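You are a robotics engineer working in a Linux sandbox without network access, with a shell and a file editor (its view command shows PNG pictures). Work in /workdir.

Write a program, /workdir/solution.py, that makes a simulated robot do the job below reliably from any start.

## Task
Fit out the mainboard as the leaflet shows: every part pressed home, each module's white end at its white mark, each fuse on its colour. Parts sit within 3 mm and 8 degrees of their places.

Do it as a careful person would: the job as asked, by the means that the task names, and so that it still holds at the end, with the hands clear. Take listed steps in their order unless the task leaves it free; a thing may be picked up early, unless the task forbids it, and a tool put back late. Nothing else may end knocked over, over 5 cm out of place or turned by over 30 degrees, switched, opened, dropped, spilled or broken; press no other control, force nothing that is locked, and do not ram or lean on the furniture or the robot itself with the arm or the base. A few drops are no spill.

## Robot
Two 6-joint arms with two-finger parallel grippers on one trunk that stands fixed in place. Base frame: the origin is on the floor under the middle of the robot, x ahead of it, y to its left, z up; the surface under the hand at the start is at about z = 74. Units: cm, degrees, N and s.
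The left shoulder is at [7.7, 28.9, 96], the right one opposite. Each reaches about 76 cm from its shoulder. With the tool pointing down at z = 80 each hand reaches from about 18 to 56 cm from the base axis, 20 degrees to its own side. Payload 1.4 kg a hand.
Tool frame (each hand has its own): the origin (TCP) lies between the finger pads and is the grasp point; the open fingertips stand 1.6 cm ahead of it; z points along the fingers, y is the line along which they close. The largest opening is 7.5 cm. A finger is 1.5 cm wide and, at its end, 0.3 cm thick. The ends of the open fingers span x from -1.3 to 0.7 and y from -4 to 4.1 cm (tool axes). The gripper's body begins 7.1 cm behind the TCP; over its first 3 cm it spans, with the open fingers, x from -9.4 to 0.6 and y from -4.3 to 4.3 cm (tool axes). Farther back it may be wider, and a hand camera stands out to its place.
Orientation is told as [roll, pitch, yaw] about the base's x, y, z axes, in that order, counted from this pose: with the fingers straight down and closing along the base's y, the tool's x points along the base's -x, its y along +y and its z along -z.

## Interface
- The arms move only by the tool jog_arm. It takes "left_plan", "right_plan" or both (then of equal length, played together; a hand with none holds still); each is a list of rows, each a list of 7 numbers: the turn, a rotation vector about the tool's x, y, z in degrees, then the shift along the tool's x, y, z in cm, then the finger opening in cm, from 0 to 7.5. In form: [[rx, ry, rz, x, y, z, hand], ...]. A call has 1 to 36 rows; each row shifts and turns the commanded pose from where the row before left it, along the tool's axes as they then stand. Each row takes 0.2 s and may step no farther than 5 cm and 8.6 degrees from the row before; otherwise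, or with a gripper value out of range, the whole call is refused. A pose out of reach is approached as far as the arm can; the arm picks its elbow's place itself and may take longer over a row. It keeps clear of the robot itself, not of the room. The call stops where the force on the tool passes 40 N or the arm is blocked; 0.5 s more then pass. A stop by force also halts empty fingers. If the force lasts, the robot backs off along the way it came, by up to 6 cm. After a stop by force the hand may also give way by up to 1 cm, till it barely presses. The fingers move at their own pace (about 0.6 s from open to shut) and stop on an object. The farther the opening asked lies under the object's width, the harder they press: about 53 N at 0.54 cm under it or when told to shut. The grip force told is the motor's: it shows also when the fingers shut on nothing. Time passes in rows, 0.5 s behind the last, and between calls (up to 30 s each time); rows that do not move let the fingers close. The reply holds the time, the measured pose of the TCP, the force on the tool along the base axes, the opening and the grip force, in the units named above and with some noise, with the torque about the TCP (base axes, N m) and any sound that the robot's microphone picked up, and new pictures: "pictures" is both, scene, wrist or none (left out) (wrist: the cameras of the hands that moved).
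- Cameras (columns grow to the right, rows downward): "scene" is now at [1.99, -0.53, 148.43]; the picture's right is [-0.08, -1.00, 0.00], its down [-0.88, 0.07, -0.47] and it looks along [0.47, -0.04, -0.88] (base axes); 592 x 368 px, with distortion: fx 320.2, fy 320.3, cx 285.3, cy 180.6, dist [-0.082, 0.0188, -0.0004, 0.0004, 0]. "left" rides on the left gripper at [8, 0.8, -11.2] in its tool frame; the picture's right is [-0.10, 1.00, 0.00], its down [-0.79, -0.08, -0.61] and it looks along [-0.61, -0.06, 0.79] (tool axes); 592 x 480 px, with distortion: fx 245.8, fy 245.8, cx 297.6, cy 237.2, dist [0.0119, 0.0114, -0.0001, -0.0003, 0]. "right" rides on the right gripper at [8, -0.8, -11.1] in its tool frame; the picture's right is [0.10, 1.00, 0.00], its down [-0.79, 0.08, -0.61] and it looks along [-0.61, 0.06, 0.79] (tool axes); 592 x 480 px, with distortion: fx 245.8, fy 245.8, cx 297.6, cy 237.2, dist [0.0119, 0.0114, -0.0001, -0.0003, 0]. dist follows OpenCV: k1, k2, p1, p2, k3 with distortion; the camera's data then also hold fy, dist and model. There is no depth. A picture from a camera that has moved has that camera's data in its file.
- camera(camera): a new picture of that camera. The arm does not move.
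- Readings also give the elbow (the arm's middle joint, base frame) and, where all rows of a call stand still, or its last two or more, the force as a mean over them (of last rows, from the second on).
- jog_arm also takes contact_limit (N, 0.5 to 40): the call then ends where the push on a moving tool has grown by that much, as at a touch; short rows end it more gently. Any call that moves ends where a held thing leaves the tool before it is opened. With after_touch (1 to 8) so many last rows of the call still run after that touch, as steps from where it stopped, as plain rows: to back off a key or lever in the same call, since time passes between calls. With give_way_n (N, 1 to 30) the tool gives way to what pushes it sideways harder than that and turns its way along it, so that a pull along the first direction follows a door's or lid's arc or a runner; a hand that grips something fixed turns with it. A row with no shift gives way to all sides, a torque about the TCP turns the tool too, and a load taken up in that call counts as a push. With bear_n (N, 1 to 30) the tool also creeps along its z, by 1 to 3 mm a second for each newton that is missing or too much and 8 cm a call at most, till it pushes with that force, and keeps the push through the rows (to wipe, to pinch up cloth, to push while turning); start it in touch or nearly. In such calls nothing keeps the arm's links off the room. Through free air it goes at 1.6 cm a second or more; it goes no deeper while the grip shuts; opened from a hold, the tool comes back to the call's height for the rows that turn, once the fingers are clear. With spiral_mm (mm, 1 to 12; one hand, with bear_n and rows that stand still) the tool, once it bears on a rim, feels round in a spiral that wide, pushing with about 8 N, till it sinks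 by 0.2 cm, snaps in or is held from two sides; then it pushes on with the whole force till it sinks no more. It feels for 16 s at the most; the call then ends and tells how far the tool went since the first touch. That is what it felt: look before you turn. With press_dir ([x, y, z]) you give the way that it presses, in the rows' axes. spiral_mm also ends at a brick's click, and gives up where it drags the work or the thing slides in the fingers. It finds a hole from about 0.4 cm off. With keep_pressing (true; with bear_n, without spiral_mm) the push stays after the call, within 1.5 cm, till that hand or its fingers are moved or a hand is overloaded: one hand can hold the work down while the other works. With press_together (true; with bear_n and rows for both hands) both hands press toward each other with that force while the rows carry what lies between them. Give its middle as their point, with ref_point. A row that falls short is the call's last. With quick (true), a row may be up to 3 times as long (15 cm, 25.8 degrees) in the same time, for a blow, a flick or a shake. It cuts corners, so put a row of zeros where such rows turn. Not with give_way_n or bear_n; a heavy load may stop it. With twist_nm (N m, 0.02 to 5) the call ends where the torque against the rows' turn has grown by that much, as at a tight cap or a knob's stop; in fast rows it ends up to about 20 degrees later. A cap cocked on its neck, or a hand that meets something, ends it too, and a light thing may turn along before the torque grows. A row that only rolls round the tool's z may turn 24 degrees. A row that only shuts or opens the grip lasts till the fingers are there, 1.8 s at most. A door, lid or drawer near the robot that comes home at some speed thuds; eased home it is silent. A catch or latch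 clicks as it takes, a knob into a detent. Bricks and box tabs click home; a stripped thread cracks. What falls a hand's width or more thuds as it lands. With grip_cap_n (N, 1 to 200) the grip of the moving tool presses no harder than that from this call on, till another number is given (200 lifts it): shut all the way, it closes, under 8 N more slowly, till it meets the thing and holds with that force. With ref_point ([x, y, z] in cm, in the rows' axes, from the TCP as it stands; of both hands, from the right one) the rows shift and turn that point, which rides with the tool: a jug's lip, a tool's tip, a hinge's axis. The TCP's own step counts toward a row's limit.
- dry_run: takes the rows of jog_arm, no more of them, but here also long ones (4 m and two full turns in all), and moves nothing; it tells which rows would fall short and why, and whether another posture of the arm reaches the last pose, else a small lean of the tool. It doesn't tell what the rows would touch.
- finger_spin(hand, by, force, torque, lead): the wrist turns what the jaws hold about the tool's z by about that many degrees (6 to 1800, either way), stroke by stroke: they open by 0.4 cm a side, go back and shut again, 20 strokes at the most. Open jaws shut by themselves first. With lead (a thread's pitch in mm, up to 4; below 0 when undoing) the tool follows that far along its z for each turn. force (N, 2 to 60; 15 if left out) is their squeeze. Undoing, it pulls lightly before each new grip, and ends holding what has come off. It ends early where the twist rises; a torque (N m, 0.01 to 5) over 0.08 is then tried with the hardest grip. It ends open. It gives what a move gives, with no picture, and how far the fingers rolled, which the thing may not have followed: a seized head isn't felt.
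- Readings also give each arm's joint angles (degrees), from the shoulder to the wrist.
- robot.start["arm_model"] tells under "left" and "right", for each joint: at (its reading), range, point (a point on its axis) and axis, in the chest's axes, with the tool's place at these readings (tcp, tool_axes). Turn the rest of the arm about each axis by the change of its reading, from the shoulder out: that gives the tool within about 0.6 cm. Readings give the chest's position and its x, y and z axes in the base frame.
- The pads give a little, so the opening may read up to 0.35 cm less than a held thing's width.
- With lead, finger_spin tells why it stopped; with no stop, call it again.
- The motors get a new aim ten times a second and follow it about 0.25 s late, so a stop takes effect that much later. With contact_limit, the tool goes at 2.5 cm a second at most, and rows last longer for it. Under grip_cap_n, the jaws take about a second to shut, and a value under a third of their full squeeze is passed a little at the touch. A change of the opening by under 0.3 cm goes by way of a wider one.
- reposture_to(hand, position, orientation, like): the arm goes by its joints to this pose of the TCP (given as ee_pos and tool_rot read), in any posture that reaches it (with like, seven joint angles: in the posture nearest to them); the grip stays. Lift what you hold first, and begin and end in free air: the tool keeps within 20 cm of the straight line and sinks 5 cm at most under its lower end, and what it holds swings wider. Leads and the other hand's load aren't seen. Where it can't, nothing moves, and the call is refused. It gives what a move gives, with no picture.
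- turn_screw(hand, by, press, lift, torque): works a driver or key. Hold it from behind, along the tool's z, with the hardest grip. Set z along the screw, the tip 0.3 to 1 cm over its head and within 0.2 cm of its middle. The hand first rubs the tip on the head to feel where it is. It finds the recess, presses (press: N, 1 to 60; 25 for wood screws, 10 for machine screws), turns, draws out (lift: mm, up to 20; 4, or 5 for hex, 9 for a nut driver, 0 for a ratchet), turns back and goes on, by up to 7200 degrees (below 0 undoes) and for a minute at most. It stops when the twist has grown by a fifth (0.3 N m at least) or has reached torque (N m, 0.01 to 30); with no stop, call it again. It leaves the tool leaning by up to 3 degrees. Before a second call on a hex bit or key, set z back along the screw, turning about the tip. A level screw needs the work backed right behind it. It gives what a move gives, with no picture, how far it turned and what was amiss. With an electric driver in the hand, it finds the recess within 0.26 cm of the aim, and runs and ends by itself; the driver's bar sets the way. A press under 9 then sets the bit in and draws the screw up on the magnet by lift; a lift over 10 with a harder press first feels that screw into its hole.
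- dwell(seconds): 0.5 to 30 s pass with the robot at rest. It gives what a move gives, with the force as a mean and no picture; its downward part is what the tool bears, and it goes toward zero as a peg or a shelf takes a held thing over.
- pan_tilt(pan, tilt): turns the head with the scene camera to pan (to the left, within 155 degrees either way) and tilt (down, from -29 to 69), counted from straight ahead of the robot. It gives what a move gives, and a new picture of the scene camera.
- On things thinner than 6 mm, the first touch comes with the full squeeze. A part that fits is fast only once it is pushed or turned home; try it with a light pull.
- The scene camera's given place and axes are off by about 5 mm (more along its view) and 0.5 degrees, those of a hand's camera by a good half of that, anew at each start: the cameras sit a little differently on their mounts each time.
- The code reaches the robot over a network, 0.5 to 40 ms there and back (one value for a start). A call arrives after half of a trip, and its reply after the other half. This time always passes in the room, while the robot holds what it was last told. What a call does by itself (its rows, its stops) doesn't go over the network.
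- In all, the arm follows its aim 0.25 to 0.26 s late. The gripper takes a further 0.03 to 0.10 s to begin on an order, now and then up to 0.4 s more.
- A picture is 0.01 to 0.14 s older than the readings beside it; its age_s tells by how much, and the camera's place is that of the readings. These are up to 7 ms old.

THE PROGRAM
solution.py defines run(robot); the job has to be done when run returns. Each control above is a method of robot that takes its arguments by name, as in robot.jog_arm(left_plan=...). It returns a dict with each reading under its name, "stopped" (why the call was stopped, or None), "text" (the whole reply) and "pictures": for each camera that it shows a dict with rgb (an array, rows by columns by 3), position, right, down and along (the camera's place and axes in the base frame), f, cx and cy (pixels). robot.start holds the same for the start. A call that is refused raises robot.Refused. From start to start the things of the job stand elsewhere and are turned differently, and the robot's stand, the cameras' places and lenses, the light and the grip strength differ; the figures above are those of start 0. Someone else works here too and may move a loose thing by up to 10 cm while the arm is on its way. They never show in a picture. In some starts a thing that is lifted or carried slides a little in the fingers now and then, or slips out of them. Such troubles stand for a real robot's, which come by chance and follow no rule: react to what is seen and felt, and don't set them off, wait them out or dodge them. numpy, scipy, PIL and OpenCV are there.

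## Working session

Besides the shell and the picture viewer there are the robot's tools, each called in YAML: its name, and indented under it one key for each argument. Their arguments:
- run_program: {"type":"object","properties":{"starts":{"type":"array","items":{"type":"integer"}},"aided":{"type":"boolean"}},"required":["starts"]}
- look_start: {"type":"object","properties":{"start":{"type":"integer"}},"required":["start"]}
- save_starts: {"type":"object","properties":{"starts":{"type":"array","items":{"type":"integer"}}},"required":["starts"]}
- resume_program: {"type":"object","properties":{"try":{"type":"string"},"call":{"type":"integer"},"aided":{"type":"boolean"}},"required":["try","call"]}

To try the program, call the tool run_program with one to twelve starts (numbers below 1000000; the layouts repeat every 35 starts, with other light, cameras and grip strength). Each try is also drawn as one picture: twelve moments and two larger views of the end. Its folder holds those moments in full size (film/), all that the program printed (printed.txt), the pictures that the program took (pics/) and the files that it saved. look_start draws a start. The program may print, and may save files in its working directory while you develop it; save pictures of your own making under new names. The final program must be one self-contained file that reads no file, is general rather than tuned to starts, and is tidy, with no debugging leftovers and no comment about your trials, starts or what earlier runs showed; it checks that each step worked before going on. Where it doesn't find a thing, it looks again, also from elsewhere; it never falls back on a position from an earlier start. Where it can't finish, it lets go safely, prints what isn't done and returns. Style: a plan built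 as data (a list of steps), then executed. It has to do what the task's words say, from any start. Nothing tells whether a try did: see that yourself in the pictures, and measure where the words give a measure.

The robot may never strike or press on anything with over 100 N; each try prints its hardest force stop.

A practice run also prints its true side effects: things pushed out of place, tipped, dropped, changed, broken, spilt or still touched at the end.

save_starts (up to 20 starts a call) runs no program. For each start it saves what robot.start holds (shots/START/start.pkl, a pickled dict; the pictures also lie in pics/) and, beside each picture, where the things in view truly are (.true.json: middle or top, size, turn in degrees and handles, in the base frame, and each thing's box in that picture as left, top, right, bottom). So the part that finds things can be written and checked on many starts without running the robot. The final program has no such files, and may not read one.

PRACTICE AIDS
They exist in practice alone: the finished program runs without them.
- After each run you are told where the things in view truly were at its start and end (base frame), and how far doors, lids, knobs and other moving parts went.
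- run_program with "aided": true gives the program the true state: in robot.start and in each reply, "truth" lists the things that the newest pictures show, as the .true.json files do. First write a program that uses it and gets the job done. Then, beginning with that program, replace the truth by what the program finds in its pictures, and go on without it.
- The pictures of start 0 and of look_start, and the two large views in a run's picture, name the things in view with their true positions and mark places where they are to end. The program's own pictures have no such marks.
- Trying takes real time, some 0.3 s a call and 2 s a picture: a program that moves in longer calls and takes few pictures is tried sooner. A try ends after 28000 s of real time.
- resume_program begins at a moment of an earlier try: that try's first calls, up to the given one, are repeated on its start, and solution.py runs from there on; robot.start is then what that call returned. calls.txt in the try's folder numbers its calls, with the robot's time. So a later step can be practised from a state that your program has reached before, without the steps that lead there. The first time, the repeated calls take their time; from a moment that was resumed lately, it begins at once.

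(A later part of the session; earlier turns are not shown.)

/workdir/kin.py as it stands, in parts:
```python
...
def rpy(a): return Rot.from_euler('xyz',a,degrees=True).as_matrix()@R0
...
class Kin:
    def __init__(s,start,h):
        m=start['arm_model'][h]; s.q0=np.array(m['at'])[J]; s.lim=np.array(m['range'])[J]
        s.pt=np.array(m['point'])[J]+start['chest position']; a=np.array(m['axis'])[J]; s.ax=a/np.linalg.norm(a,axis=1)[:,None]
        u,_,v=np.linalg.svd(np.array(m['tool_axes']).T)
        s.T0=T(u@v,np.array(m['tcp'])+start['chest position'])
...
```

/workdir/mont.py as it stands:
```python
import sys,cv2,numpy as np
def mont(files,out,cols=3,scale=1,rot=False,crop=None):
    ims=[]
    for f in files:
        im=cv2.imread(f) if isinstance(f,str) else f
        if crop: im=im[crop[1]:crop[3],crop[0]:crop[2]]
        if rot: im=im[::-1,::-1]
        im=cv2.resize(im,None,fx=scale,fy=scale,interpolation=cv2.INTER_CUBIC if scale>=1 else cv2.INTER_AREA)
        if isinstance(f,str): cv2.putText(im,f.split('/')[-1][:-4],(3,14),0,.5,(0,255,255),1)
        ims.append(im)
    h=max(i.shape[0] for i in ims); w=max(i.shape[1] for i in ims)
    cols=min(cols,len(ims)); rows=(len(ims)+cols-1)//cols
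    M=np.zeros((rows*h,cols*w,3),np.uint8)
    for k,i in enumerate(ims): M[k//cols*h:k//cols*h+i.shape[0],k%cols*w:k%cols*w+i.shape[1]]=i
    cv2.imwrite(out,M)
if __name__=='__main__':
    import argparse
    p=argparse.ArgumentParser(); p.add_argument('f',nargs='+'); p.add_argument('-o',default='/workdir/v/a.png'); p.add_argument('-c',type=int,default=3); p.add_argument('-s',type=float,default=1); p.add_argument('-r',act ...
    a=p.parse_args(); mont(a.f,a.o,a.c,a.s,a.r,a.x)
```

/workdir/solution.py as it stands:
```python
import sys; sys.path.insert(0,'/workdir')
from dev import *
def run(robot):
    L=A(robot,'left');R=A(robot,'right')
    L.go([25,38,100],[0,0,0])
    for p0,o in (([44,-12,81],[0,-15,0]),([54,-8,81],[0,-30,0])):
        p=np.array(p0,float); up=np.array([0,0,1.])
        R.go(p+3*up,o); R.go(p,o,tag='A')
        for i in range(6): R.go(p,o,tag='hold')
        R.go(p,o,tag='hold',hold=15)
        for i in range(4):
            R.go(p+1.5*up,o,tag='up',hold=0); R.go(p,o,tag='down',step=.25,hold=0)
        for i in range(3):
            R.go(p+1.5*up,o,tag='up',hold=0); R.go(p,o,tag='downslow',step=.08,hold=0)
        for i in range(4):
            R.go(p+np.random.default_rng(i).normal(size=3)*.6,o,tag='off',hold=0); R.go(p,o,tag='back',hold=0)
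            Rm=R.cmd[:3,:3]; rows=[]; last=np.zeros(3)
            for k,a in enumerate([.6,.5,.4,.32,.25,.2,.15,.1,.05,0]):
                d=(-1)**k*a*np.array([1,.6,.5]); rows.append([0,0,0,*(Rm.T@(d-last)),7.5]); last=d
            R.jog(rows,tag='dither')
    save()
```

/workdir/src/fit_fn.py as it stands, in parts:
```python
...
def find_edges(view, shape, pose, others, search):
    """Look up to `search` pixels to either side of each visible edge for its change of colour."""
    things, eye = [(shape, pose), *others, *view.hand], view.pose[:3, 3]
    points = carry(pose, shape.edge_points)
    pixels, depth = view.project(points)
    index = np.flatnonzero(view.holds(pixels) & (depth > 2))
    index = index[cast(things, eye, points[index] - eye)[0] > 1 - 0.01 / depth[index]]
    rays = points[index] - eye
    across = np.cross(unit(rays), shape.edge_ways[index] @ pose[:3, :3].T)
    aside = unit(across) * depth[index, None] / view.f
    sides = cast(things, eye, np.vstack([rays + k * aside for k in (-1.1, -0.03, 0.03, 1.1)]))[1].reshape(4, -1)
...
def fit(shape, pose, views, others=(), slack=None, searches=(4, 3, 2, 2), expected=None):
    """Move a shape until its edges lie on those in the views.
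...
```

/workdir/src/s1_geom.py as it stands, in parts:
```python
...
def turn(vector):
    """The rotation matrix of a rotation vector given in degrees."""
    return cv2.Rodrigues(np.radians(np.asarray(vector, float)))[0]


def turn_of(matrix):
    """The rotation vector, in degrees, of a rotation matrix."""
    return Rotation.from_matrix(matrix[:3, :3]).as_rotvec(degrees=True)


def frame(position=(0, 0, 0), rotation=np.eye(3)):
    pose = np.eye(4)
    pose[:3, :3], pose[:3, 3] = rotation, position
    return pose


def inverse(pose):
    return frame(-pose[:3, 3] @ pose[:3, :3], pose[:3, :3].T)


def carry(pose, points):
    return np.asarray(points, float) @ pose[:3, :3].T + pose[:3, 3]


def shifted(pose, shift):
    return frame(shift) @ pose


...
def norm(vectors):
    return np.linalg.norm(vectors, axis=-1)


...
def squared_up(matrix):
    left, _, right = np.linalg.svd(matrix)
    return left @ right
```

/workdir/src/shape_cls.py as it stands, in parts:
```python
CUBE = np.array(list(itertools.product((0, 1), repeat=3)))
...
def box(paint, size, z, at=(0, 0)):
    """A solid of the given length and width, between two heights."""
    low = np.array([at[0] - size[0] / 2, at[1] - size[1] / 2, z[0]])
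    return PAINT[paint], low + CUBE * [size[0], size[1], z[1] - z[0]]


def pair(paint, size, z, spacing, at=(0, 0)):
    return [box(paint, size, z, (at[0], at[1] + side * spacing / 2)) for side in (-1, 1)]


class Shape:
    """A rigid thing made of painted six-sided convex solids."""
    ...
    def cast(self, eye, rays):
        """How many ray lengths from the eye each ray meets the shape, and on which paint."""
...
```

run_program:
  starts: [3]

```text
start 3: the program ran to its end; ended at 109 s after 71 calls; force stops 0; side effects: none; picture: runs/007_start3/film.png
truly, at the start (base frame, cm): processor module middle [54.4, 24.1, 74.7], turned -64.0 degrees; screen module middle [65.2, 6.6, 74.7], turned -58.0 degrees; driver module middle [40.3, 16.9, 75.1], turned -70.0 degrees; driver module middle [33.2, 20.7, 75.1], turned 128.0 degrees; driver module middle [56.4, 19.6, 75.1], turned 104.0 degrees; driver module middle [41.5, 11.6, 75.1], turned 179.0 degrees; driver module middle [41.8, 20.5, 75.1], turned -100.0 degrees; blue relay middle [36.0, 12.6, 75.1], turned 178.0 degrees; blue relay middle [63.0, -4.6, 75.1], turned -147.0 degrees; red fuse middle [31.1, 0.9, 74.2], turned -82.0 degrees; blue fuse middle [30.7, -14.3, 74.2], turned -98.0 degrees; yellow fuse middle [31.4, 10.4, 74.2], turned 61.0 degrees; terminal plug middle [68.2, -15.6, 75.0], turned -122.0 degrees; terminal plug middle [34.9, -9.2, 75.0], turned -10.0 degrees; terminal plug middle [36.2, -14.9, 75.0], turned 6.0 degrees; terminal plug middle [62.6, -12.6, 75.0], turned -17.0 degrees
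truly, at the end (base frame, cm): processor module middle [54.4, 24.1, 74.7], turned -64.0 degrees; screen module middle [65.2, 6.6, 74.7], turned -58.0 degrees; driver module middle [40.3, 16.9, 75.1], turned -70.0 degrees; driver module middle [33.2, 20.7, 75.1], turned 128.0 degrees; driver module middle [56.4, 19.6, 75.1], turned 104.0 degrees; driver module middle [41.5, 11.6, 75.1], turned 179.0 degrees; driver module middle [41.8, 20.5, 75.1], turned -100.0 degrees; blue relay middle [36.0, 12.6, 75.1], turned 178.0 degrees; blue relay middle [63.0, -4.6, 75.1], turned -147.0 degrees; red fuse middle [31.1, 0.9, 74.2], turned -82.0 degrees; blue fuse middle [30.7, -14.3, 74.2], turned -98.0 degrees; yellow fuse middle [31.4, 10.4, 74.2], turned 61.0 degrees; terminal plug middle [68.2, -15.6, 75.0], turned -122.0 degrees; terminal plug middle [34.9, -9.2, 75.0], turned -10.0 degrees; terminal plug middle [36.2, -14.9, 75.0], turned 6.0 degrees; terminal plug middle [62.6, -12.6, 75.0], turned -17.0 degrees
```

```bash
cd /workdir; grep -v ' up \| off ' runs/007_start3/out.txt | sed -E 's/^[0-9]+ ([a-zA-Z]*) r .* e (\[[^]]*\]) (\[[^]]*\]) F (\[[^]]*\]).*None ([0-9.]*).*/\1 \2 \4 \5/' | tr -s ' ' | paste - - 
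```

```text
1 l [25.12, 38.15, 100.08] [0.3, 0.5, 0.1] e [0.12 0.15 0.08] [0.3 0.5 0.1] F [-0.3, -0.3, -1.3] g 7.51 0.0 None 1.9 []	 [-0.32 0.11 -0.04] [-1.1, -0.3, 0.5] 3.9
A [-0.04 0.2 0.08] [-3.0, -0.1, 1.3] 5.0	hold [-0.05 0.21 0.1 ] [-0.7, -0.5, 0.6] 6.0
hold [-0.05 0.21 0.1 ] [-0.5, -1.2, 1.7] 6.9	hold [-0.05 0.21 0.1 ] [-0.7, 0.4, 0.4] 7.9
hold [-0.04 0.2 0.1 ] [-1.0, 1.2, -0.3] 8.8	hold [-0.04 0.2 0.09] [-1.4, -0.4, -0.5] 9.8
hold [-0.04 0.2 0.09] [-0.6, 0.2, 0.0] 10.7	hold [-0.04 0.19 0.08] [-1.8, 0.1, 0.5] 14.4
down [0.05 0.14 0.36] [0.8, 0.5, 0.3] 16.9	down [0.04 0.15 0.38] [-0.8, -0.2, 0.6] 19.4
down [0.04 0.14 0.29] [0.1, 0.5, 0.3] 21.9	down [0.05 0.2 0.42] [2.1, 1.1, 0.9] 24.4
downslow [0.16 0.18 0.37] [-1.0, -0.4, 1.4] 29.5	downslow [0.19 0.15 0.29] [0.1, 0.2, 0.0] 34.5
downslow [0.2 0.18 0.23] [0.2, -0.4, 0.7] 39.6	back [0.14 0.29 0.11] [-3.4, -1.9, -0.6] 41.1
dither [ 0.14 0.08 -0.18] [-0.9, -0.7, -0.4] 43.7	back [ 0.29 0.18 -0.12] [1.6, 0.8, -0.4] 45.2
dither [ 0.05 0.04 -0.29] [-0.5, -0.2, -0.5] 47.7	back [ 0.17 -0.07 -0.27] [-3.3, -1.6, -1.6] 49.2
dither [ 0.24 0.03 -0.17] [-5.2, -2.1, 1.3] 51.7	back [ 0.31 0.09 -0.24] [7.9, 1.4, -0.5] 53.2
dither [ 0.13 -0.05 -0.24] [-0.5, -0.8, -0.8] 55.8	 [ 0.5 -0.08 0.12] [0.2, -0.2, 0.5] 57.3
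A [0.41 0.01 0.34] [0.7, 0.3, 0.5] 58.2	hold [0.41 0.01 0.34] [-0.5, -0.1, -0.5] 59.2
hold [0.4 0.02 0.34] [-0.3, -0.6, 1.4] 60.1	hold [0.4 0.02 0.33] [-0.1, -0.1, 1.4] 61.1
hold [0.4 0.02 0.33] [-0.4, -1.5, 1.1] 62.0	hold [0.4 0.02 0.33] [-0.8, 0.7, 1.0] 63.0
hold [0.4 0.03 0.32] [0.1, -0.4, 0.5] 63.9	hold [0.39 0.03 0.31] [-0.3, 0.6, 0.2] 67.6
down [0.44 0.1 0.27] [-0.3, -1.1, 1.3] 70.1	down [ 0.24 -0.01 0.22] [-0.5, -0.2, 0.8] 72.6
down [0.35 0.01 0.28] [-2.1, -1.0, 1.0] 75.1	down [0.47 0.11 0.29] [0.2, 0.0, 0.3] 77.6
downslow [0.39 0.12 0.22] [0.3, 0.3, 0.3] 82.7	downslow [ 0.54 -0.02 0.26] [3.6, 2.2, 0.8] 87.8
downslow [0.4 0.15 0.19] [4.7, 2.5, 1.7] 92.8	back [ 0.32 0.01 -0.05] [0.6, -0.3, 0.3] 94.3
dither [ 0.44 0.11 -0.1 ] [-2.0, -0.5, 0.4] 96.9	back [ 0.35 0.07 -0.36] [1.1, 1.3, 0.5] 98.4
dither [ 0.3 0.03 -0.2 ] [-2.1, 0.0, -0.2] 100.9	back [ 0.43 -0.04 -0.2 ] [-2.2, -1.5, 0.6] 102.4
dither [ 0.32 -0.23 -0.49] [3.5, 2.2, -1.6] 104.9	back [ 0.22 -0.19 -0.58] [5.2, 2.1, -0.6] 106.4
dither [ 0.37 0.05 -0.27] [-1.0, -0.6, 0.5] 109.0	
```

```bash
cd /workdir
{ cat <<'E'
# --------------------------------------------------------------------------------------- shapes

PALETTE = {
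    "table": (185, 160, 120), "black": (27, 25, 24), "finger": (48, 45, 42), "grey": (82, 82, 82),
    "white": (200, 196, 188), "pin": (105, 88, 58), "pcb": (105, 32, 38), "red": (185, 42, 38),
    "yellow": (190, 148, 25), "green": (58, 132, 70), "blue": (34, 62, 138), "sky": (62, 122, 190),
    "purple": (58, 32, 76),
}
PAINT = {name: number for number, name in enumerate(PALETTE)}
COLOURS = np.array(list(PALETTE.values()), float)

E
cat src/shape_cls.py; cat <<'E'
# A finger's cross-sections along the tool's z: z, least x, most x, inner y and outer y past half the opening.
FINGER = [(1.6, -0.72, 0.56, 0.0, 0.26), (-1.18, -2.96, 0.63, 0.06, 0.7),
          (-4.0, -5.63, 0.6, 0.27, 1.91), (-6.5, -8.5, 0.6, 0.27, 2.6)]
FINGERTIPS = np.array([[-0.72, 0, 1.6], [0.56, 0, 1.6]])
PALM = Shape([box("finger", (10.6, 15.0), (-11.0, -6.0), (-4.3, 0))], pitch=20)


def fingers(gap, sections=FINGER):
    return Shape([(PAINT["finger"], np.array([[ends[k][1 + i], side * (gap / 2 + ends[k][3 + j]), ends[k][0]]
                                              for i, j, k in CUBE]))
                  for side in (-1, 1) for ends in zip(sections, sections[1:])])


# The board's frame lies on the table under its middle: x toward the green sockets, y along their row.
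DECK = 1.35
AXES_Y = (8.0, 4.0, 0.0, -4.0, -8.0)
FUSE_Y = {"red": -4.4, "blue": -6.7, "yellow": -9.0}
RELAY_X = (-2.3, -5.6)


def board_solids():
    def strips(length, spacing, at):
        return pair("black", (length, 0.48), (DECK, DECK + 0.77), spacing, at)

    def mark(paint, size, at):
        return box(paint, size, (DECK, DECK + 0.01), at)

    solids = [box("black", (15.55, 22.15), (0, 0.42)), box("pcb", (14.4, 21.0), (DECK - 0.16, DECK)),
              *[box("black", (2.4, 2.4), (0, 0.17), (x, 0)) for x in (-8.8, 8.8)],
              *strips(3.94, 1.55, (-4.0, 8.5)), mark("white", (0.43, 1.22), (-6.5, 8.5)),
              *strips(1.44, 2.2, (-4.2, 4.3)), mark("white", (0.43, 1.22), (-6.0, 4.3))]
    for y in AXES_Y:
        solids += [box("green", (1.23, 2.2), (DECK, DECK + 1.0), (5.55, y)),
                   *strips(2.24, 1.3, (1.2, y)), mark("white", (0.43, 1.22), (-0.245, y))]
    for x in RELAY_X:
        solids += strips(1.34, 1.2, (x, -0.5))
    for colour, y in FUSE_Y.items():
        solids += [mark(colour, (2.9, 1.6), (-4.0, y)), box("black", (1.94, 0.64), (DECK, DECK + 0.8), (-4.0, y))]
    return solids


BOARD = Shape(board_solids(), pitch=0.3)
RACK = Shape([box("white", (3.4, 9.6), (0, 0.4)), *[box("white", (1.94, 0.64), (0.4, 1.15), (0, y)) for y in (-3, 0, 3)]], 0.3)


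@dataclass(eq=False)
class Kind:
    """A sort of part.  Its frame lies under its middle, at the tips of its pins, and is parallel
    to the board's once it is seated; a module's white end is its -x end."""
    name: str
    shape: Shape
    hue: str          # the paint that gives it away
    keyed: bool       # whether it has a white end that must face the mark
    rim: float        # height of its socket's rim over the table
    depth: float      # how far it sinks into the socket
    grip: tuple       # the point to take between the pads
    lowest: float     # how far down the fingertips may reach while it is plugged in


def fuse(colour):
    return Kind(f"{colour} fuse", Shape([
        box(colour, (1.9, 0.6), (1.7, 1.9)), box(colour, (1.82, 0.42), (0.63, 1.7)),
        *[box("white", (0.51, 0.08), (0, 0.63), (x, 0)) for x in (-0.46, 0.46)]]),
        colour, False, DECK + 0.8, 0.63, (0, 0, 1.35), 0.75)


SCREEN = Kind("screen module", Shape([
    box("blue", (2.8, 2.8), (0.84, 1.0)), box("black", (1.86, 2.55), (1.0, 1.4), (0.21, 0)),
    box("white", (0.4, 1.05), (1.0, 1.15), (-1.09, 0)), *pair("pin", (1.05, 0.1), (0, 0.84), 2.2)]),
    "blue", True, DECK + 0.77, 0.6, (0, 0, 0.92), 0.55)
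PROCESSOR = Kind("processor module", Shape([
    box("blue", (4.4, 1.78), (0.84, 1.0)), box("grey", (2.0, 1.45), (1.0, 1.32), (0.62, 0)),
    box("white", (0.78, 0.78), (1.0, 1.4), (-1.83, 0)), *pair("black", (3.74, 0.25), (0.6, 0.84), 1.52),
    *pair("pin", (3.6, 0.1), (0, 0.6), 1.52)]),
    "blue", True, DECK + 0.77, 0.6, (0, 0, 0.92), 0.55)
DRIVER = Kind("driver module", Shape([
    box("purple", (2.05, 1.5), (0.88, 1.04)), box("blue", (1.23, 1.24), (1.04, 1.32), (0.26, 0)),
    *[box("blue", (1.23, 0.1), (1.32, 2.26), (0.26, 0.285 * k)) for k in range(-2, 3)],
    box("white", (0.45, 0.92), (1.04, 1.22), (-0.73, 0)), *pair("black", (1.96, 0.23), (0.62, 0.88), 1.27),
    *pair("pin", (1.85, 0.1), (0, 0.62), 1.27)]),
    "blue", True, DECK + 0.77, 0.6, (0.15, 0, 1.65), 1.2)
RELAY = Kind("relay", Shape([box("sky", (1.5, 1.9), (0.58, 2.15)), *pair("pin", (1.0, 0.1), (0, 0.58), 1.2)]),
             "sky", False, DECK + 0.77, 0.58, (0, 0, 1.4), 0.8)
PLUG = Kind("terminal plug", Shape([box("green", (1.27, 2.1), (0.83, 2.0)), box("green", (0.9, 1.83), (0, 0.83))]),
            "green", False, DECK + 1.0, 0.83, (0, 0, 1.45), 1.05)
FUSES = {colour: fuse(colour) for colour in FUSE_Y}
KINDS = [SCREEN, PROCESSOR, DRIVER, RELAY, PLUG, *FUSES.values()]


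def resting_poses(shape):
    """The poses, over the origin of a level surface, in which a shape lies firmly; upright first."""
    volumes = np.prod(shape.corners[:, 7] - shape.corners[:, 0], axis=1)
    weight_centre = volumes @ shape.corners.mean(1) / volumes.sum()
    poses = []
    for plane in np.unique(ConvexHull(shape.points).equations.round(5), axis=0):
        rotation = Rotation.align_vectors([-Z], [plane[:3]])[0].as_matrix()
        points = (shape.points - weight_centre) @ rotation.T
        foot = points[points[:, 2] < points[:, 2].min() + 1e-3, :2]
        if -ConvexHull(foot).equations[:, 2].max() > 0.2 * -points[:, 2].min():
            pose = frame(-(rotation @ shape.middle), rotation)
            poses.append(shifted(pose, -Z * carry(pose, shape.points)[:, 2].min()))
    return sorted(poses, key=lambda pose: -pose[2, 2])


RESTS = {kind: resting_poses(kind.shape) for kind in KINDS}


E
} > src/s2_shapes.py
{ cat <<'E'
# --------------------------------------------------------------------------------------- vision

def tint(rgb):
    """Colours as two log ratios and a log brightness, scaled by how much each varies on one surface."""
    red, green, blue = np.moveaxis(np.log(np.asarray(rgb, float) + 10), -1, 0)
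    return np.stack([(red - green) / 0.085, (blue - green) / 0.11, (red + green + blue) / 3 / 0.22], -1)


def likeness_table():
    """For every colour of a 64-step cube, how well each paint explains it, in shade or in glare."""
    cube = tint(np.stack(np.meshgrid(*[np.arange(2, 256, 4)] * 3, indexing="ij"), -1)).astype("f4")
    table = np.zeros((*cube.shape[:3], len(COLOURS)), "f4")
    for name, paint in PAINT.items():
        glares = (0, 25) if name in ("table", "white") else (0, 10, 22) if name in ("black", "finger") else (0, 12, 28, 50, 80)
        shades = (0.6, 0.8, 1.0, 1.3) if name == "white" else (0.3, 0.42, 0.56, 0.75, 1.0, 1.3)
        looks = tint([np.minimum(COLOURS[paint] * shade + glare * shade ** 0.5, 255) for shade in shades for glare in glares])
        distance = np.min([((cube - look.astype("f4")) ** 2).sum(-1) for look in looks], 0)
        table[..., paint] = 1 / (1 + (distance / 4) ** 2)
    return table


LIKENESS = likeness_table()


class View:
    """A picture without its lens distortion and colour cast, and where it was taken from."""

    def __init__(self, picture, pose, hand=()):
        self.pose, self.own_hand = pose, [(shape, inverse(pose) @ its_pose) for shape, its_pose in hand]
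        self.f, self.centre = picture["f"], np.array([picture["cx"], picture["cy"]])
        self.size = np.array(picture["rgb"].shape[1::-1])
        lens = np.array([[self.f, 0, picture["cx"]], [0, picture.get("fy", self.f), picture["cy"]], [0, 0, 1]])
        ideal = np.array([[self.f, 0, picture["cx"]], [0, self.f, picture["cy"]], [0, 0, 1]])
        maps = cv2.initUndistortRectifyMap(lens, np.array(picture.get("dist", [0] * 5), float), None, ideal,
                                           tuple(self.size), cv2.CV_32FC1)
        self.rgb = cv2.remap(picture["rgb"].astype("f4"), *maps, cv2.INTER_CUBIC, None, cv2.BORDER_REPLICATE)
        self.covered = np.zeros(self.rgb.shape[:2], "u1")
        for shape, its_pose in hand:
            for corners in shape.corners:
                cv2.fillConvexPoly(self.covered, self.outline(carry(its_pose, corners)), 1)
        self.covered = cv2.dilate(self.covered, np.ones((7, 7))) > 0
        self.balance()

    def balance(self):
        """Scale the colours so that the bare table has its usual one."""
        red, green, blue = self.rgb[::4, ::4].transpose(2, 0, 1)
        woody = (red > 0.95 * green) & (red < 1.5 * green) & (blue < 0.87 * red) & (blue > 0.42 * green) & (green > 45)
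        woody &= ~self.covered[::4, ::4]
        if woody.sum() > 200:
            self.rgb *= (COLOURS[PAINT["table"]] / np.median(self.rgb[::4, ::4][woody], 0)).astype("f4")

    @property
    def hand(self):
        return [(shape, self.pose @ pose) for shape, pose in self.own_hand]

    @property
    def eye(self):
        return self.pose[:3, 3]

    def project(self, points):
        local = (np.asarray(points, float) - self.eye) @ self.pose[:3, :3]
        return self.centre + self.f * local[..., :2] / np.maximum(local[..., 2:], 0.2), local[..., 2]

    def outline(self, points):
        return cv2.convexHull(self.project(points)[0].round().astype("i4"))

    def rays(self, pixels):
        flat = (np.asarray(pixels, float) - self.centre) / self.f
        return np.concatenate([flat, np.ones_like(flat[..., :1])], -1) @ self.pose[:3, :3].T

    def on_level(self, pixels, height):
        """Where the rays of some pixels come down to a height."""
        rays = self.rays(pixels)
        return self.eye + rays * (height - self.eye[2]) / np.minimum(rays[..., 2:], -1e-3)

    def holds(self, pixels, margin=4):
        return ((pixels > margin) & (pixels < self.size - 1 - margin)).all(-1)

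    def sees(self, points, margin=4):
        """Whether points are in the picture and not behind the hand."""
        pixels, depth = self.project(points)
        columns, rows = np.moveaxis(np.clip(pixels, 0, self.size - 1).astype(int), -1, 0)
        return self.holds(pixels, margin) & (depth > 2) & ~self.covered[rows, columns]

    def likeness(self, pixels):
        """How well each paint explains the colours at a grid of pixels; nothing where they are hidden."""
        grid = np.asarray(pixels, "f4")
        rgb = cv2.remap(self.rgb, grid, None, cv2.INTER_LINEAR)
        shown = cv2.remap((~self.covered).astype("u1"), grid, None, cv2.INTER_NEAREST)
        return LIKENESS[tuple(np.moveaxis(np.clip(rgb // 4, 0, 63).astype(int), -1, 0))] * shown[..., None]


E
sed -e 's/view.pose\[:3, 3\]/view.eye/' src/fit_fn.py; cat <<'E'
class Patch:
    """A piece of a view, on a coarse grid, in which poses of shapes are tried out by their colours."""

    def __init__(self, view, points, reach, others=(), cells=34):
        self.view = view
        pixels, depth = view.project(points)
        low, high = np.maximum(pixels.min(0), -40), np.minimum(pixels.max(0), view.size + 40)
        self.stride = max(0.8, np.sqrt(np.prod(np.maximum(high - low, 8))) / cells)
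        self.margin = int(np.ceil(reach * view.f / max(depth.mean(), 5) / self.stride))
        counts = np.maximum((high - low) // self.stride, 2) + 2 * self.margin + 1
        grid = low + self.stride * (np.stack(np.meshgrid(*map(np.arange, counts)), -1) - self.margin)
        self.inner = (slice(self.margin, -self.margin),) * 2
        self.rays = view.rays(grid[self.inner])
        self.likeness = view.likeness(grid)
        self.shown = (self.likeness.sum(2) > 0).astype("f4")
        reach, behind = cast(others, view.eye, view.rays(grid).reshape(-1, 3))
        plain = np.take_along_axis(self.likeness, behind.reshape(*grid.shape[:2], 1), 2)[..., 0]
        self.plain = np.maximum(plain, self.likeness[..., PAINT["table"]])

    def paints(self, shape, pose):
        return cast([(shape, pose)], self.view.eye, self.rays.reshape(-1, 3))[1].reshape(self.rays.shape[:2])

    def slide(self, shape, pose, weights=None):
        """Slide a pose sideways to where it best explains the patch; give its merit and the new pose."""
        paints = self.paints(shape, pose)
        merit = np.zeros((2 * self.margin + 1,) * 2, "f4")
        for paint in set(np.unique(paints)) - {PAINT["table"], PAINT["pin"]}:
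            gain = (self.likeness[..., paint] - self.plain) * (weights or {}).get(paint, 1)
            merit += cv2.matchTemplate(gain, (paints == paint).astype("f4"), cv2.TM_CCORR)
        _, best, _, where = cv2.minMaxLoc(merit)
        middle = carry(pose, shape.middle)
        pixel = self.view.project(middle)[0] + (np.array(where) - self.margin) * self.stride
        return best * self.stride ** 2, shifted(pose, self.view.on_level(pixel, middle[2]) - middle)

    def agreement(self, shape, pose, hue):
        """From 0 to 1: how well a pose's colours match the patch, with none of its hue left over around it."""
        paints = self.paints(shape, pose)
        likeness, plain, shown = self.likeness[self.inner], self.plain[self.inner], self.shown[self.inner]
        body = (paints != PAINT["table"]) & (paints != PAINT["pin"])
        weight = np.where(paints == PAINT["white"], 2, 1) * body * shown
        matched = np.take_along_axis(likeness, paints[..., None], 2)[..., 0]
        width = max(2, round(0.22 * np.sqrt(body.sum())))
        ring = cv2.dilate(body.astype("u1"), np.ones((2 * width + 1,) * 2)) > cv2.dilate(body.astype("u1"), np.ones((3, 3)))
        spill = (ring * np.clip(likeness[..., PAINT[hue]] - plain, 0, 1)).sum()
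        return (weight * matched).sum() / (weight.sum() + 1.5 * spill + 0.5 * (body * (1 - shown)).sum() + 1)


def spun(pose, shape, angle):
    """A pose turned about the vertical through the shape's middle."""
    middle = carry(pose, shape.middle)
    return frame(middle, turn(Z * angle)) @ frame(-middle) @ pose


def locate_board(view, pose, reach, angles=(0,), others=()):
    """Fit the board in a view from a guess that may be `reach` cm off."""
    accents = {PAINT[name]: 4 for name in ("green", "blue", "yellow", "red", "white")}
    patch = Patch(view, carry(pose, BOARD.points), reach, cells=110)
    _, pose = max((patch.slide(BOARD, spun(pose, BOARD, angle), accents) for angle in angles), key=lambda m: m[0])
    slack = [2, 2, 1, 4, 4, 5] if view.own_hand else [2, 2, 0.3, 0.3, 0.3, 6]
    return fit(BOARD, pose, [view], others, slack, (10, 8, 6, 4, 3, 2, 2) if view.own_hand else (4, 3, 2, 2))


@dataclass(eq=False)
class Part:
    kind: Kind
    pose: np.ndarray
    quality: float = 1.0

    @property
    def middle(self):
        return carry(self.pose, self.kind.shape.middle)

    @property
    def thing(self):
        return self.kind.shape, self.pose


def identify(view, spot, level, kinds, others=(), reach=1.0, toppled=False):
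    """The part that best explains what a view shows around a spot on a level surface, or None."""
    half = max(kind.shape.radius for kind in kinds) + 0.2
    foot = np.array([spot[0], spot[1], level])
    patch = Patch(view, foot + (CUBE - [0.5, 0.5, 0]) * [1.7 * half, 1.7 * half, 2.2], reach, others)
    guesses = []
    for kind in kinds:
        rests = RESTS[kind] if toppled or kind in FUSES.values() else RESTS[kind][:1]
        for rest in rests:
            symmetric = not kind.keyed and abs(rest[2, 2]) > 0.99
            if kind.keyed or rest[2, 0] + rest[2, 1] > -1e-3:
                for angle in range(0, 180 if symmetric else 360, 15):
                    pose = frame(foot, turn(Z * angle)) @ rest
                    guesses.append((*patch.slide(kind.shape, pose, {PAINT["white"]: 2}), kind))
    guesses.sort(key=lambda guess: -guess[0])
    tried, best = [], None
    for merit, pose, kind in guesses:
        if merit < 0.7 * guesses[0][0] or merit <= 0 or len(tried) == 6:
            break
        if any(kind is other and norm(turn_of(inverse(pose) @ its_pose)) < 20 for other, its_pose in tried):
            continue
        tried.append((kind, pose))
        found = fit(kind.shape, pose, [view], others, [0.6, 0.6, 0.15, 1, 1, 10], (4, 3, 2))
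        part = Part(kind, found.pose)
        part.quality = judge(view, part, found, others)
        if best is None or part.quality > best.quality:
            best = part
    return best


def judge(view, part, found, others=()):
    """From 0 to 1: how well a fitted part agrees with a view in its edges and in its colours."""
    shape = part.kind.shape
    patch = Patch(view, carry(part.pose, shape.middle + (shape.high - shape.low + 1) * (CUBE - 0.5)), 0.01, others, 44)
    return float(np.sqrt(patch.agreement(shape, part.pose, part.kind.hue) * found.share * min(1, found.count / 15)))


E
} > src/s3_vision.py
cat > build.py <<'E'
import glob,sys
s=''.join(open(f).read() for f in sorted(glob.glob('/workdir/src/s[0-9]_*.py'))).rstrip()+'\n'
open('/workdir/sol.py','w').write(s)
if len(sys.argv)>1: open('/workdir/solution.py','w').write(s+(open(sys.argv[1]).read() if sys.argv[1]!='final' else ''))
E
cat > tools.py <<'E'
from sol import *
import pickle,json,time
from mont import mont
from kin import rpy
np.set_printoptions(precision=2,suppress=True,linewidth=200)
def campose(c): return frame(c['position'],squared_up(np.array([c['right'],c['down'],c['along']]).T))
def show(v,shape,pose,others=(),n=230,half=None,R=2,txt=''):
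    e=find_edges(v,shape,pose,others,R); c,z=v.project(carry(pose,shape.middle)); h=half or shape.radius*1.4*v.f/z; S=n/2/h
    M=np.array([[S,0,n/2-S*c[0]],[0,S,n/2-S*c[1]]]); im=cv2.warpAffine(v.rgb,M,(n,n),flags=cv2.INTER_CUBIC); im=((np.clip(im,0,255)/255)**.7*255).astype('u1')[:,:,::-1].copy()
    for u,o,w in zip(v.project(carry(pose,shape.edge_points[e.index]))[0],e.offset,e.weight):
        p=M@[*u,1]; cv2.circle(im,(int(p[0]*8),int(p[1]*8)),6,(0,255,0) if w>0 and abs(o)<.7 else (255,0,255),-1,cv2.LINE_AA,3)
    if v.own_hand: im=im[::-1,::-1].copy()
    cv2.putText(im,txt,(2,13),0,.42,(0,0,0),3); cv2.putText(im,txt,(2,13),0,.42,(255,255,255),1); return im
def truth(s):
    T={}
    for c in['scene','left','right']:
        for t in json.load(open(f'/workdir/shots/{s}/pics/000_{c}.true.json'))['things']: T[tuple(t['centre'])]=t
    return list(T.values())
KN={k.name:k for k in KINDS}; KN['blue relay']=RELAY
E
cat > t1.py <<'E'
from tools import *
for k in KINDS[:6]: print(k.name,[p[2,:3].round(2).tolist() for p in RESTS[k]])
out={}
for s in range(36):
    st=pickle.load(open(f'shots/{s}/start.pkl','rb')); t0=time.time()
    c=st['pictures']['scene']; v=View(c,campose(c)); b=locate_board(v,frame([50,0,74]),14,(0,)); o=f'{s} {b.pose[:2,3]} {b.share:.2f}'
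    for h in('left','right'):
        c=st['pictures'][h]; tool=frame(st[h+'_ee_pos'],rpy(st[h+'_tool_rot'])); v=View(c,campose(c),[(fingers(7.5),tool),(PALM,tool)])
        f=locate_board(v,b.pose,4); o+=f' | {f.share:.2f} {f.count}'
        if f.share>.6 and f.count>150: out[s,h]=(v,f.pose)
    print(o,end='\n' if s%2 else '     ')
print(time.time()-t0)
pickle.dump(out,open('t1.pkl','wb'))
E
python3 build.py; time python3 t1.py
```

```text
screen module [[0.0, 0.0, 1.0], [0.69, 0.0, 0.72], [-0.69, 0.0, 0.72], [-0.0, 0.0, -1.0]]
processor module [[0.0, 0.0, 1.0], [-0.03, 0.0, -1.0]]
driver module [[0.0, 0.0, 1.0], [0.0, 0.99, -0.11], [0.0, -0.99, -0.11], [-0.99, 0.0, -0.12], [0.87, 0.0, -0.5], [-0.0, 0.0, -1.0]]
relay [[0.0, 0.0, 1.0], [1.0, 0.0, 0.0], [0.0, 1.0, 0.0], [0.0, -1.0, 0.0], [-1.0, 0.0, 0.0], [-0.0, 0.0, -1.0]]
terminal plug [[0.0, 0.0, 1.0], [1.0, 0.0, 0.0], [0.0, 1.0, 0.0], [0.0, -1.0, 0.0], [-1.0, 0.0, 0.0], [-0.0, 0.0, -1.0]]
red fuse [[0.0, 1.0, 0.08], [0.0, -1.0, 0.08], [1.0, 0.0, 0.04], [-1.0, 0.0, 0.04], [-0.0, 0.0, -1.0]]
0 [48.33 -8.35] 0.86 | 0.93 664 | 0.96 893     1 [42.62  1.02] 0.48 | 0.93 871 | 0.92 914
2 [48.61  5.02] 0.87 | 0.94 692 | 0.95 833     3 [54.21  0.58] 0.87 | 0.81 469 | 0.90 654
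4 [53.12 -4.82] 0.89 | 0.90 567 | 0.89 682     5 [47.4  6.1] 0.56 | 0.93 712 | 0.94 757
6 [47.91  5.72] 0.83 | 0.93 773 | 0.95 816     7 [48.19 -8.49] 0.87 | 0.93 734 | 0.95 881
8 [53.95  6.28] 0.76 | 0.88 754 | 0.84 710     9 [48.29 -9.72] 0.89 | 0.83 412 | 0.92 825
10 [43.92 -9.4 ] 0.81 | 0.95 791 | 0.94 937     11 [42.61 -4.52] 0.86 | 0.92 799 | 0.96 893
12 [43.22 -4.36] 0.91 | 0.86 458 | 0.90 825     13 [53.18  5.2 ] 0.60 | 0.86 588 | 0.89 670
14 [47.51  8.97] 0.36 | 0.92 732 | 0.93 756     15 [42.87  0.67] 0.81 | 0.95 842 | 0.93 834
16 [53.36 11.21] 0.60 | 0.92 478 | 0.91 679     17 [48.16 13.75] 0.35 | 0.19 134 | 0.23 155
18 [42.89  5.79] 0.85 | 0.93 822 | 0.89 833     19 [53.23  4.94] 0.53 | 0.90 644 | 0.91 764
20 [48.77  6.18] 0.89 | 0.91 612 | 0.33 267     21 [43.96  0.67] 0.58 | 0.94 828 | 0.94 842
22 [38.24  5.71] 0.87 | 0.94 992 | 0.93 946     23 [47.67 10.49] 0.92 | 0.96 782 | 0.80 422
24 [53.11 10.34] 0.87 | 0.90 460 | 0.81 571     25 [59.57 -3.99] 0.87 | 0.94 521 | 0.92 671
26 [57.31  1.15] 0.86 | 0.84 495 | 0.93 458     27 [43.14 -8.71] 0.80 | 0.92 818 | 0.95 879
28 [43.16 -4.53] 0.60 | 0.91 781 | 0.93 866     29 [57.99  1.52] 0.85 | 0.89 483 | 0.87 562
30 [43.01  0.07] 0.75 | 0.95 834 | 0.93 822     31 [48.2   5.62] 0.61 | 0.96 669 | 0.89 708
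32 [43.19  0.28] 0.80 | 0.89 762 | 0.92 842     33 [53.1  10.72] 0.92 | 0.94 549 | 0.83 553
34 [44.11  0.12] 0.81 | 0.93 890 | 0.92 955     35 [47.9  -9.72] 0.76 | 0.95 663 | 0.94 788
0.44109630584716797
real	0m18.201s
user	0m31.288s
sys	0m1.118s
```

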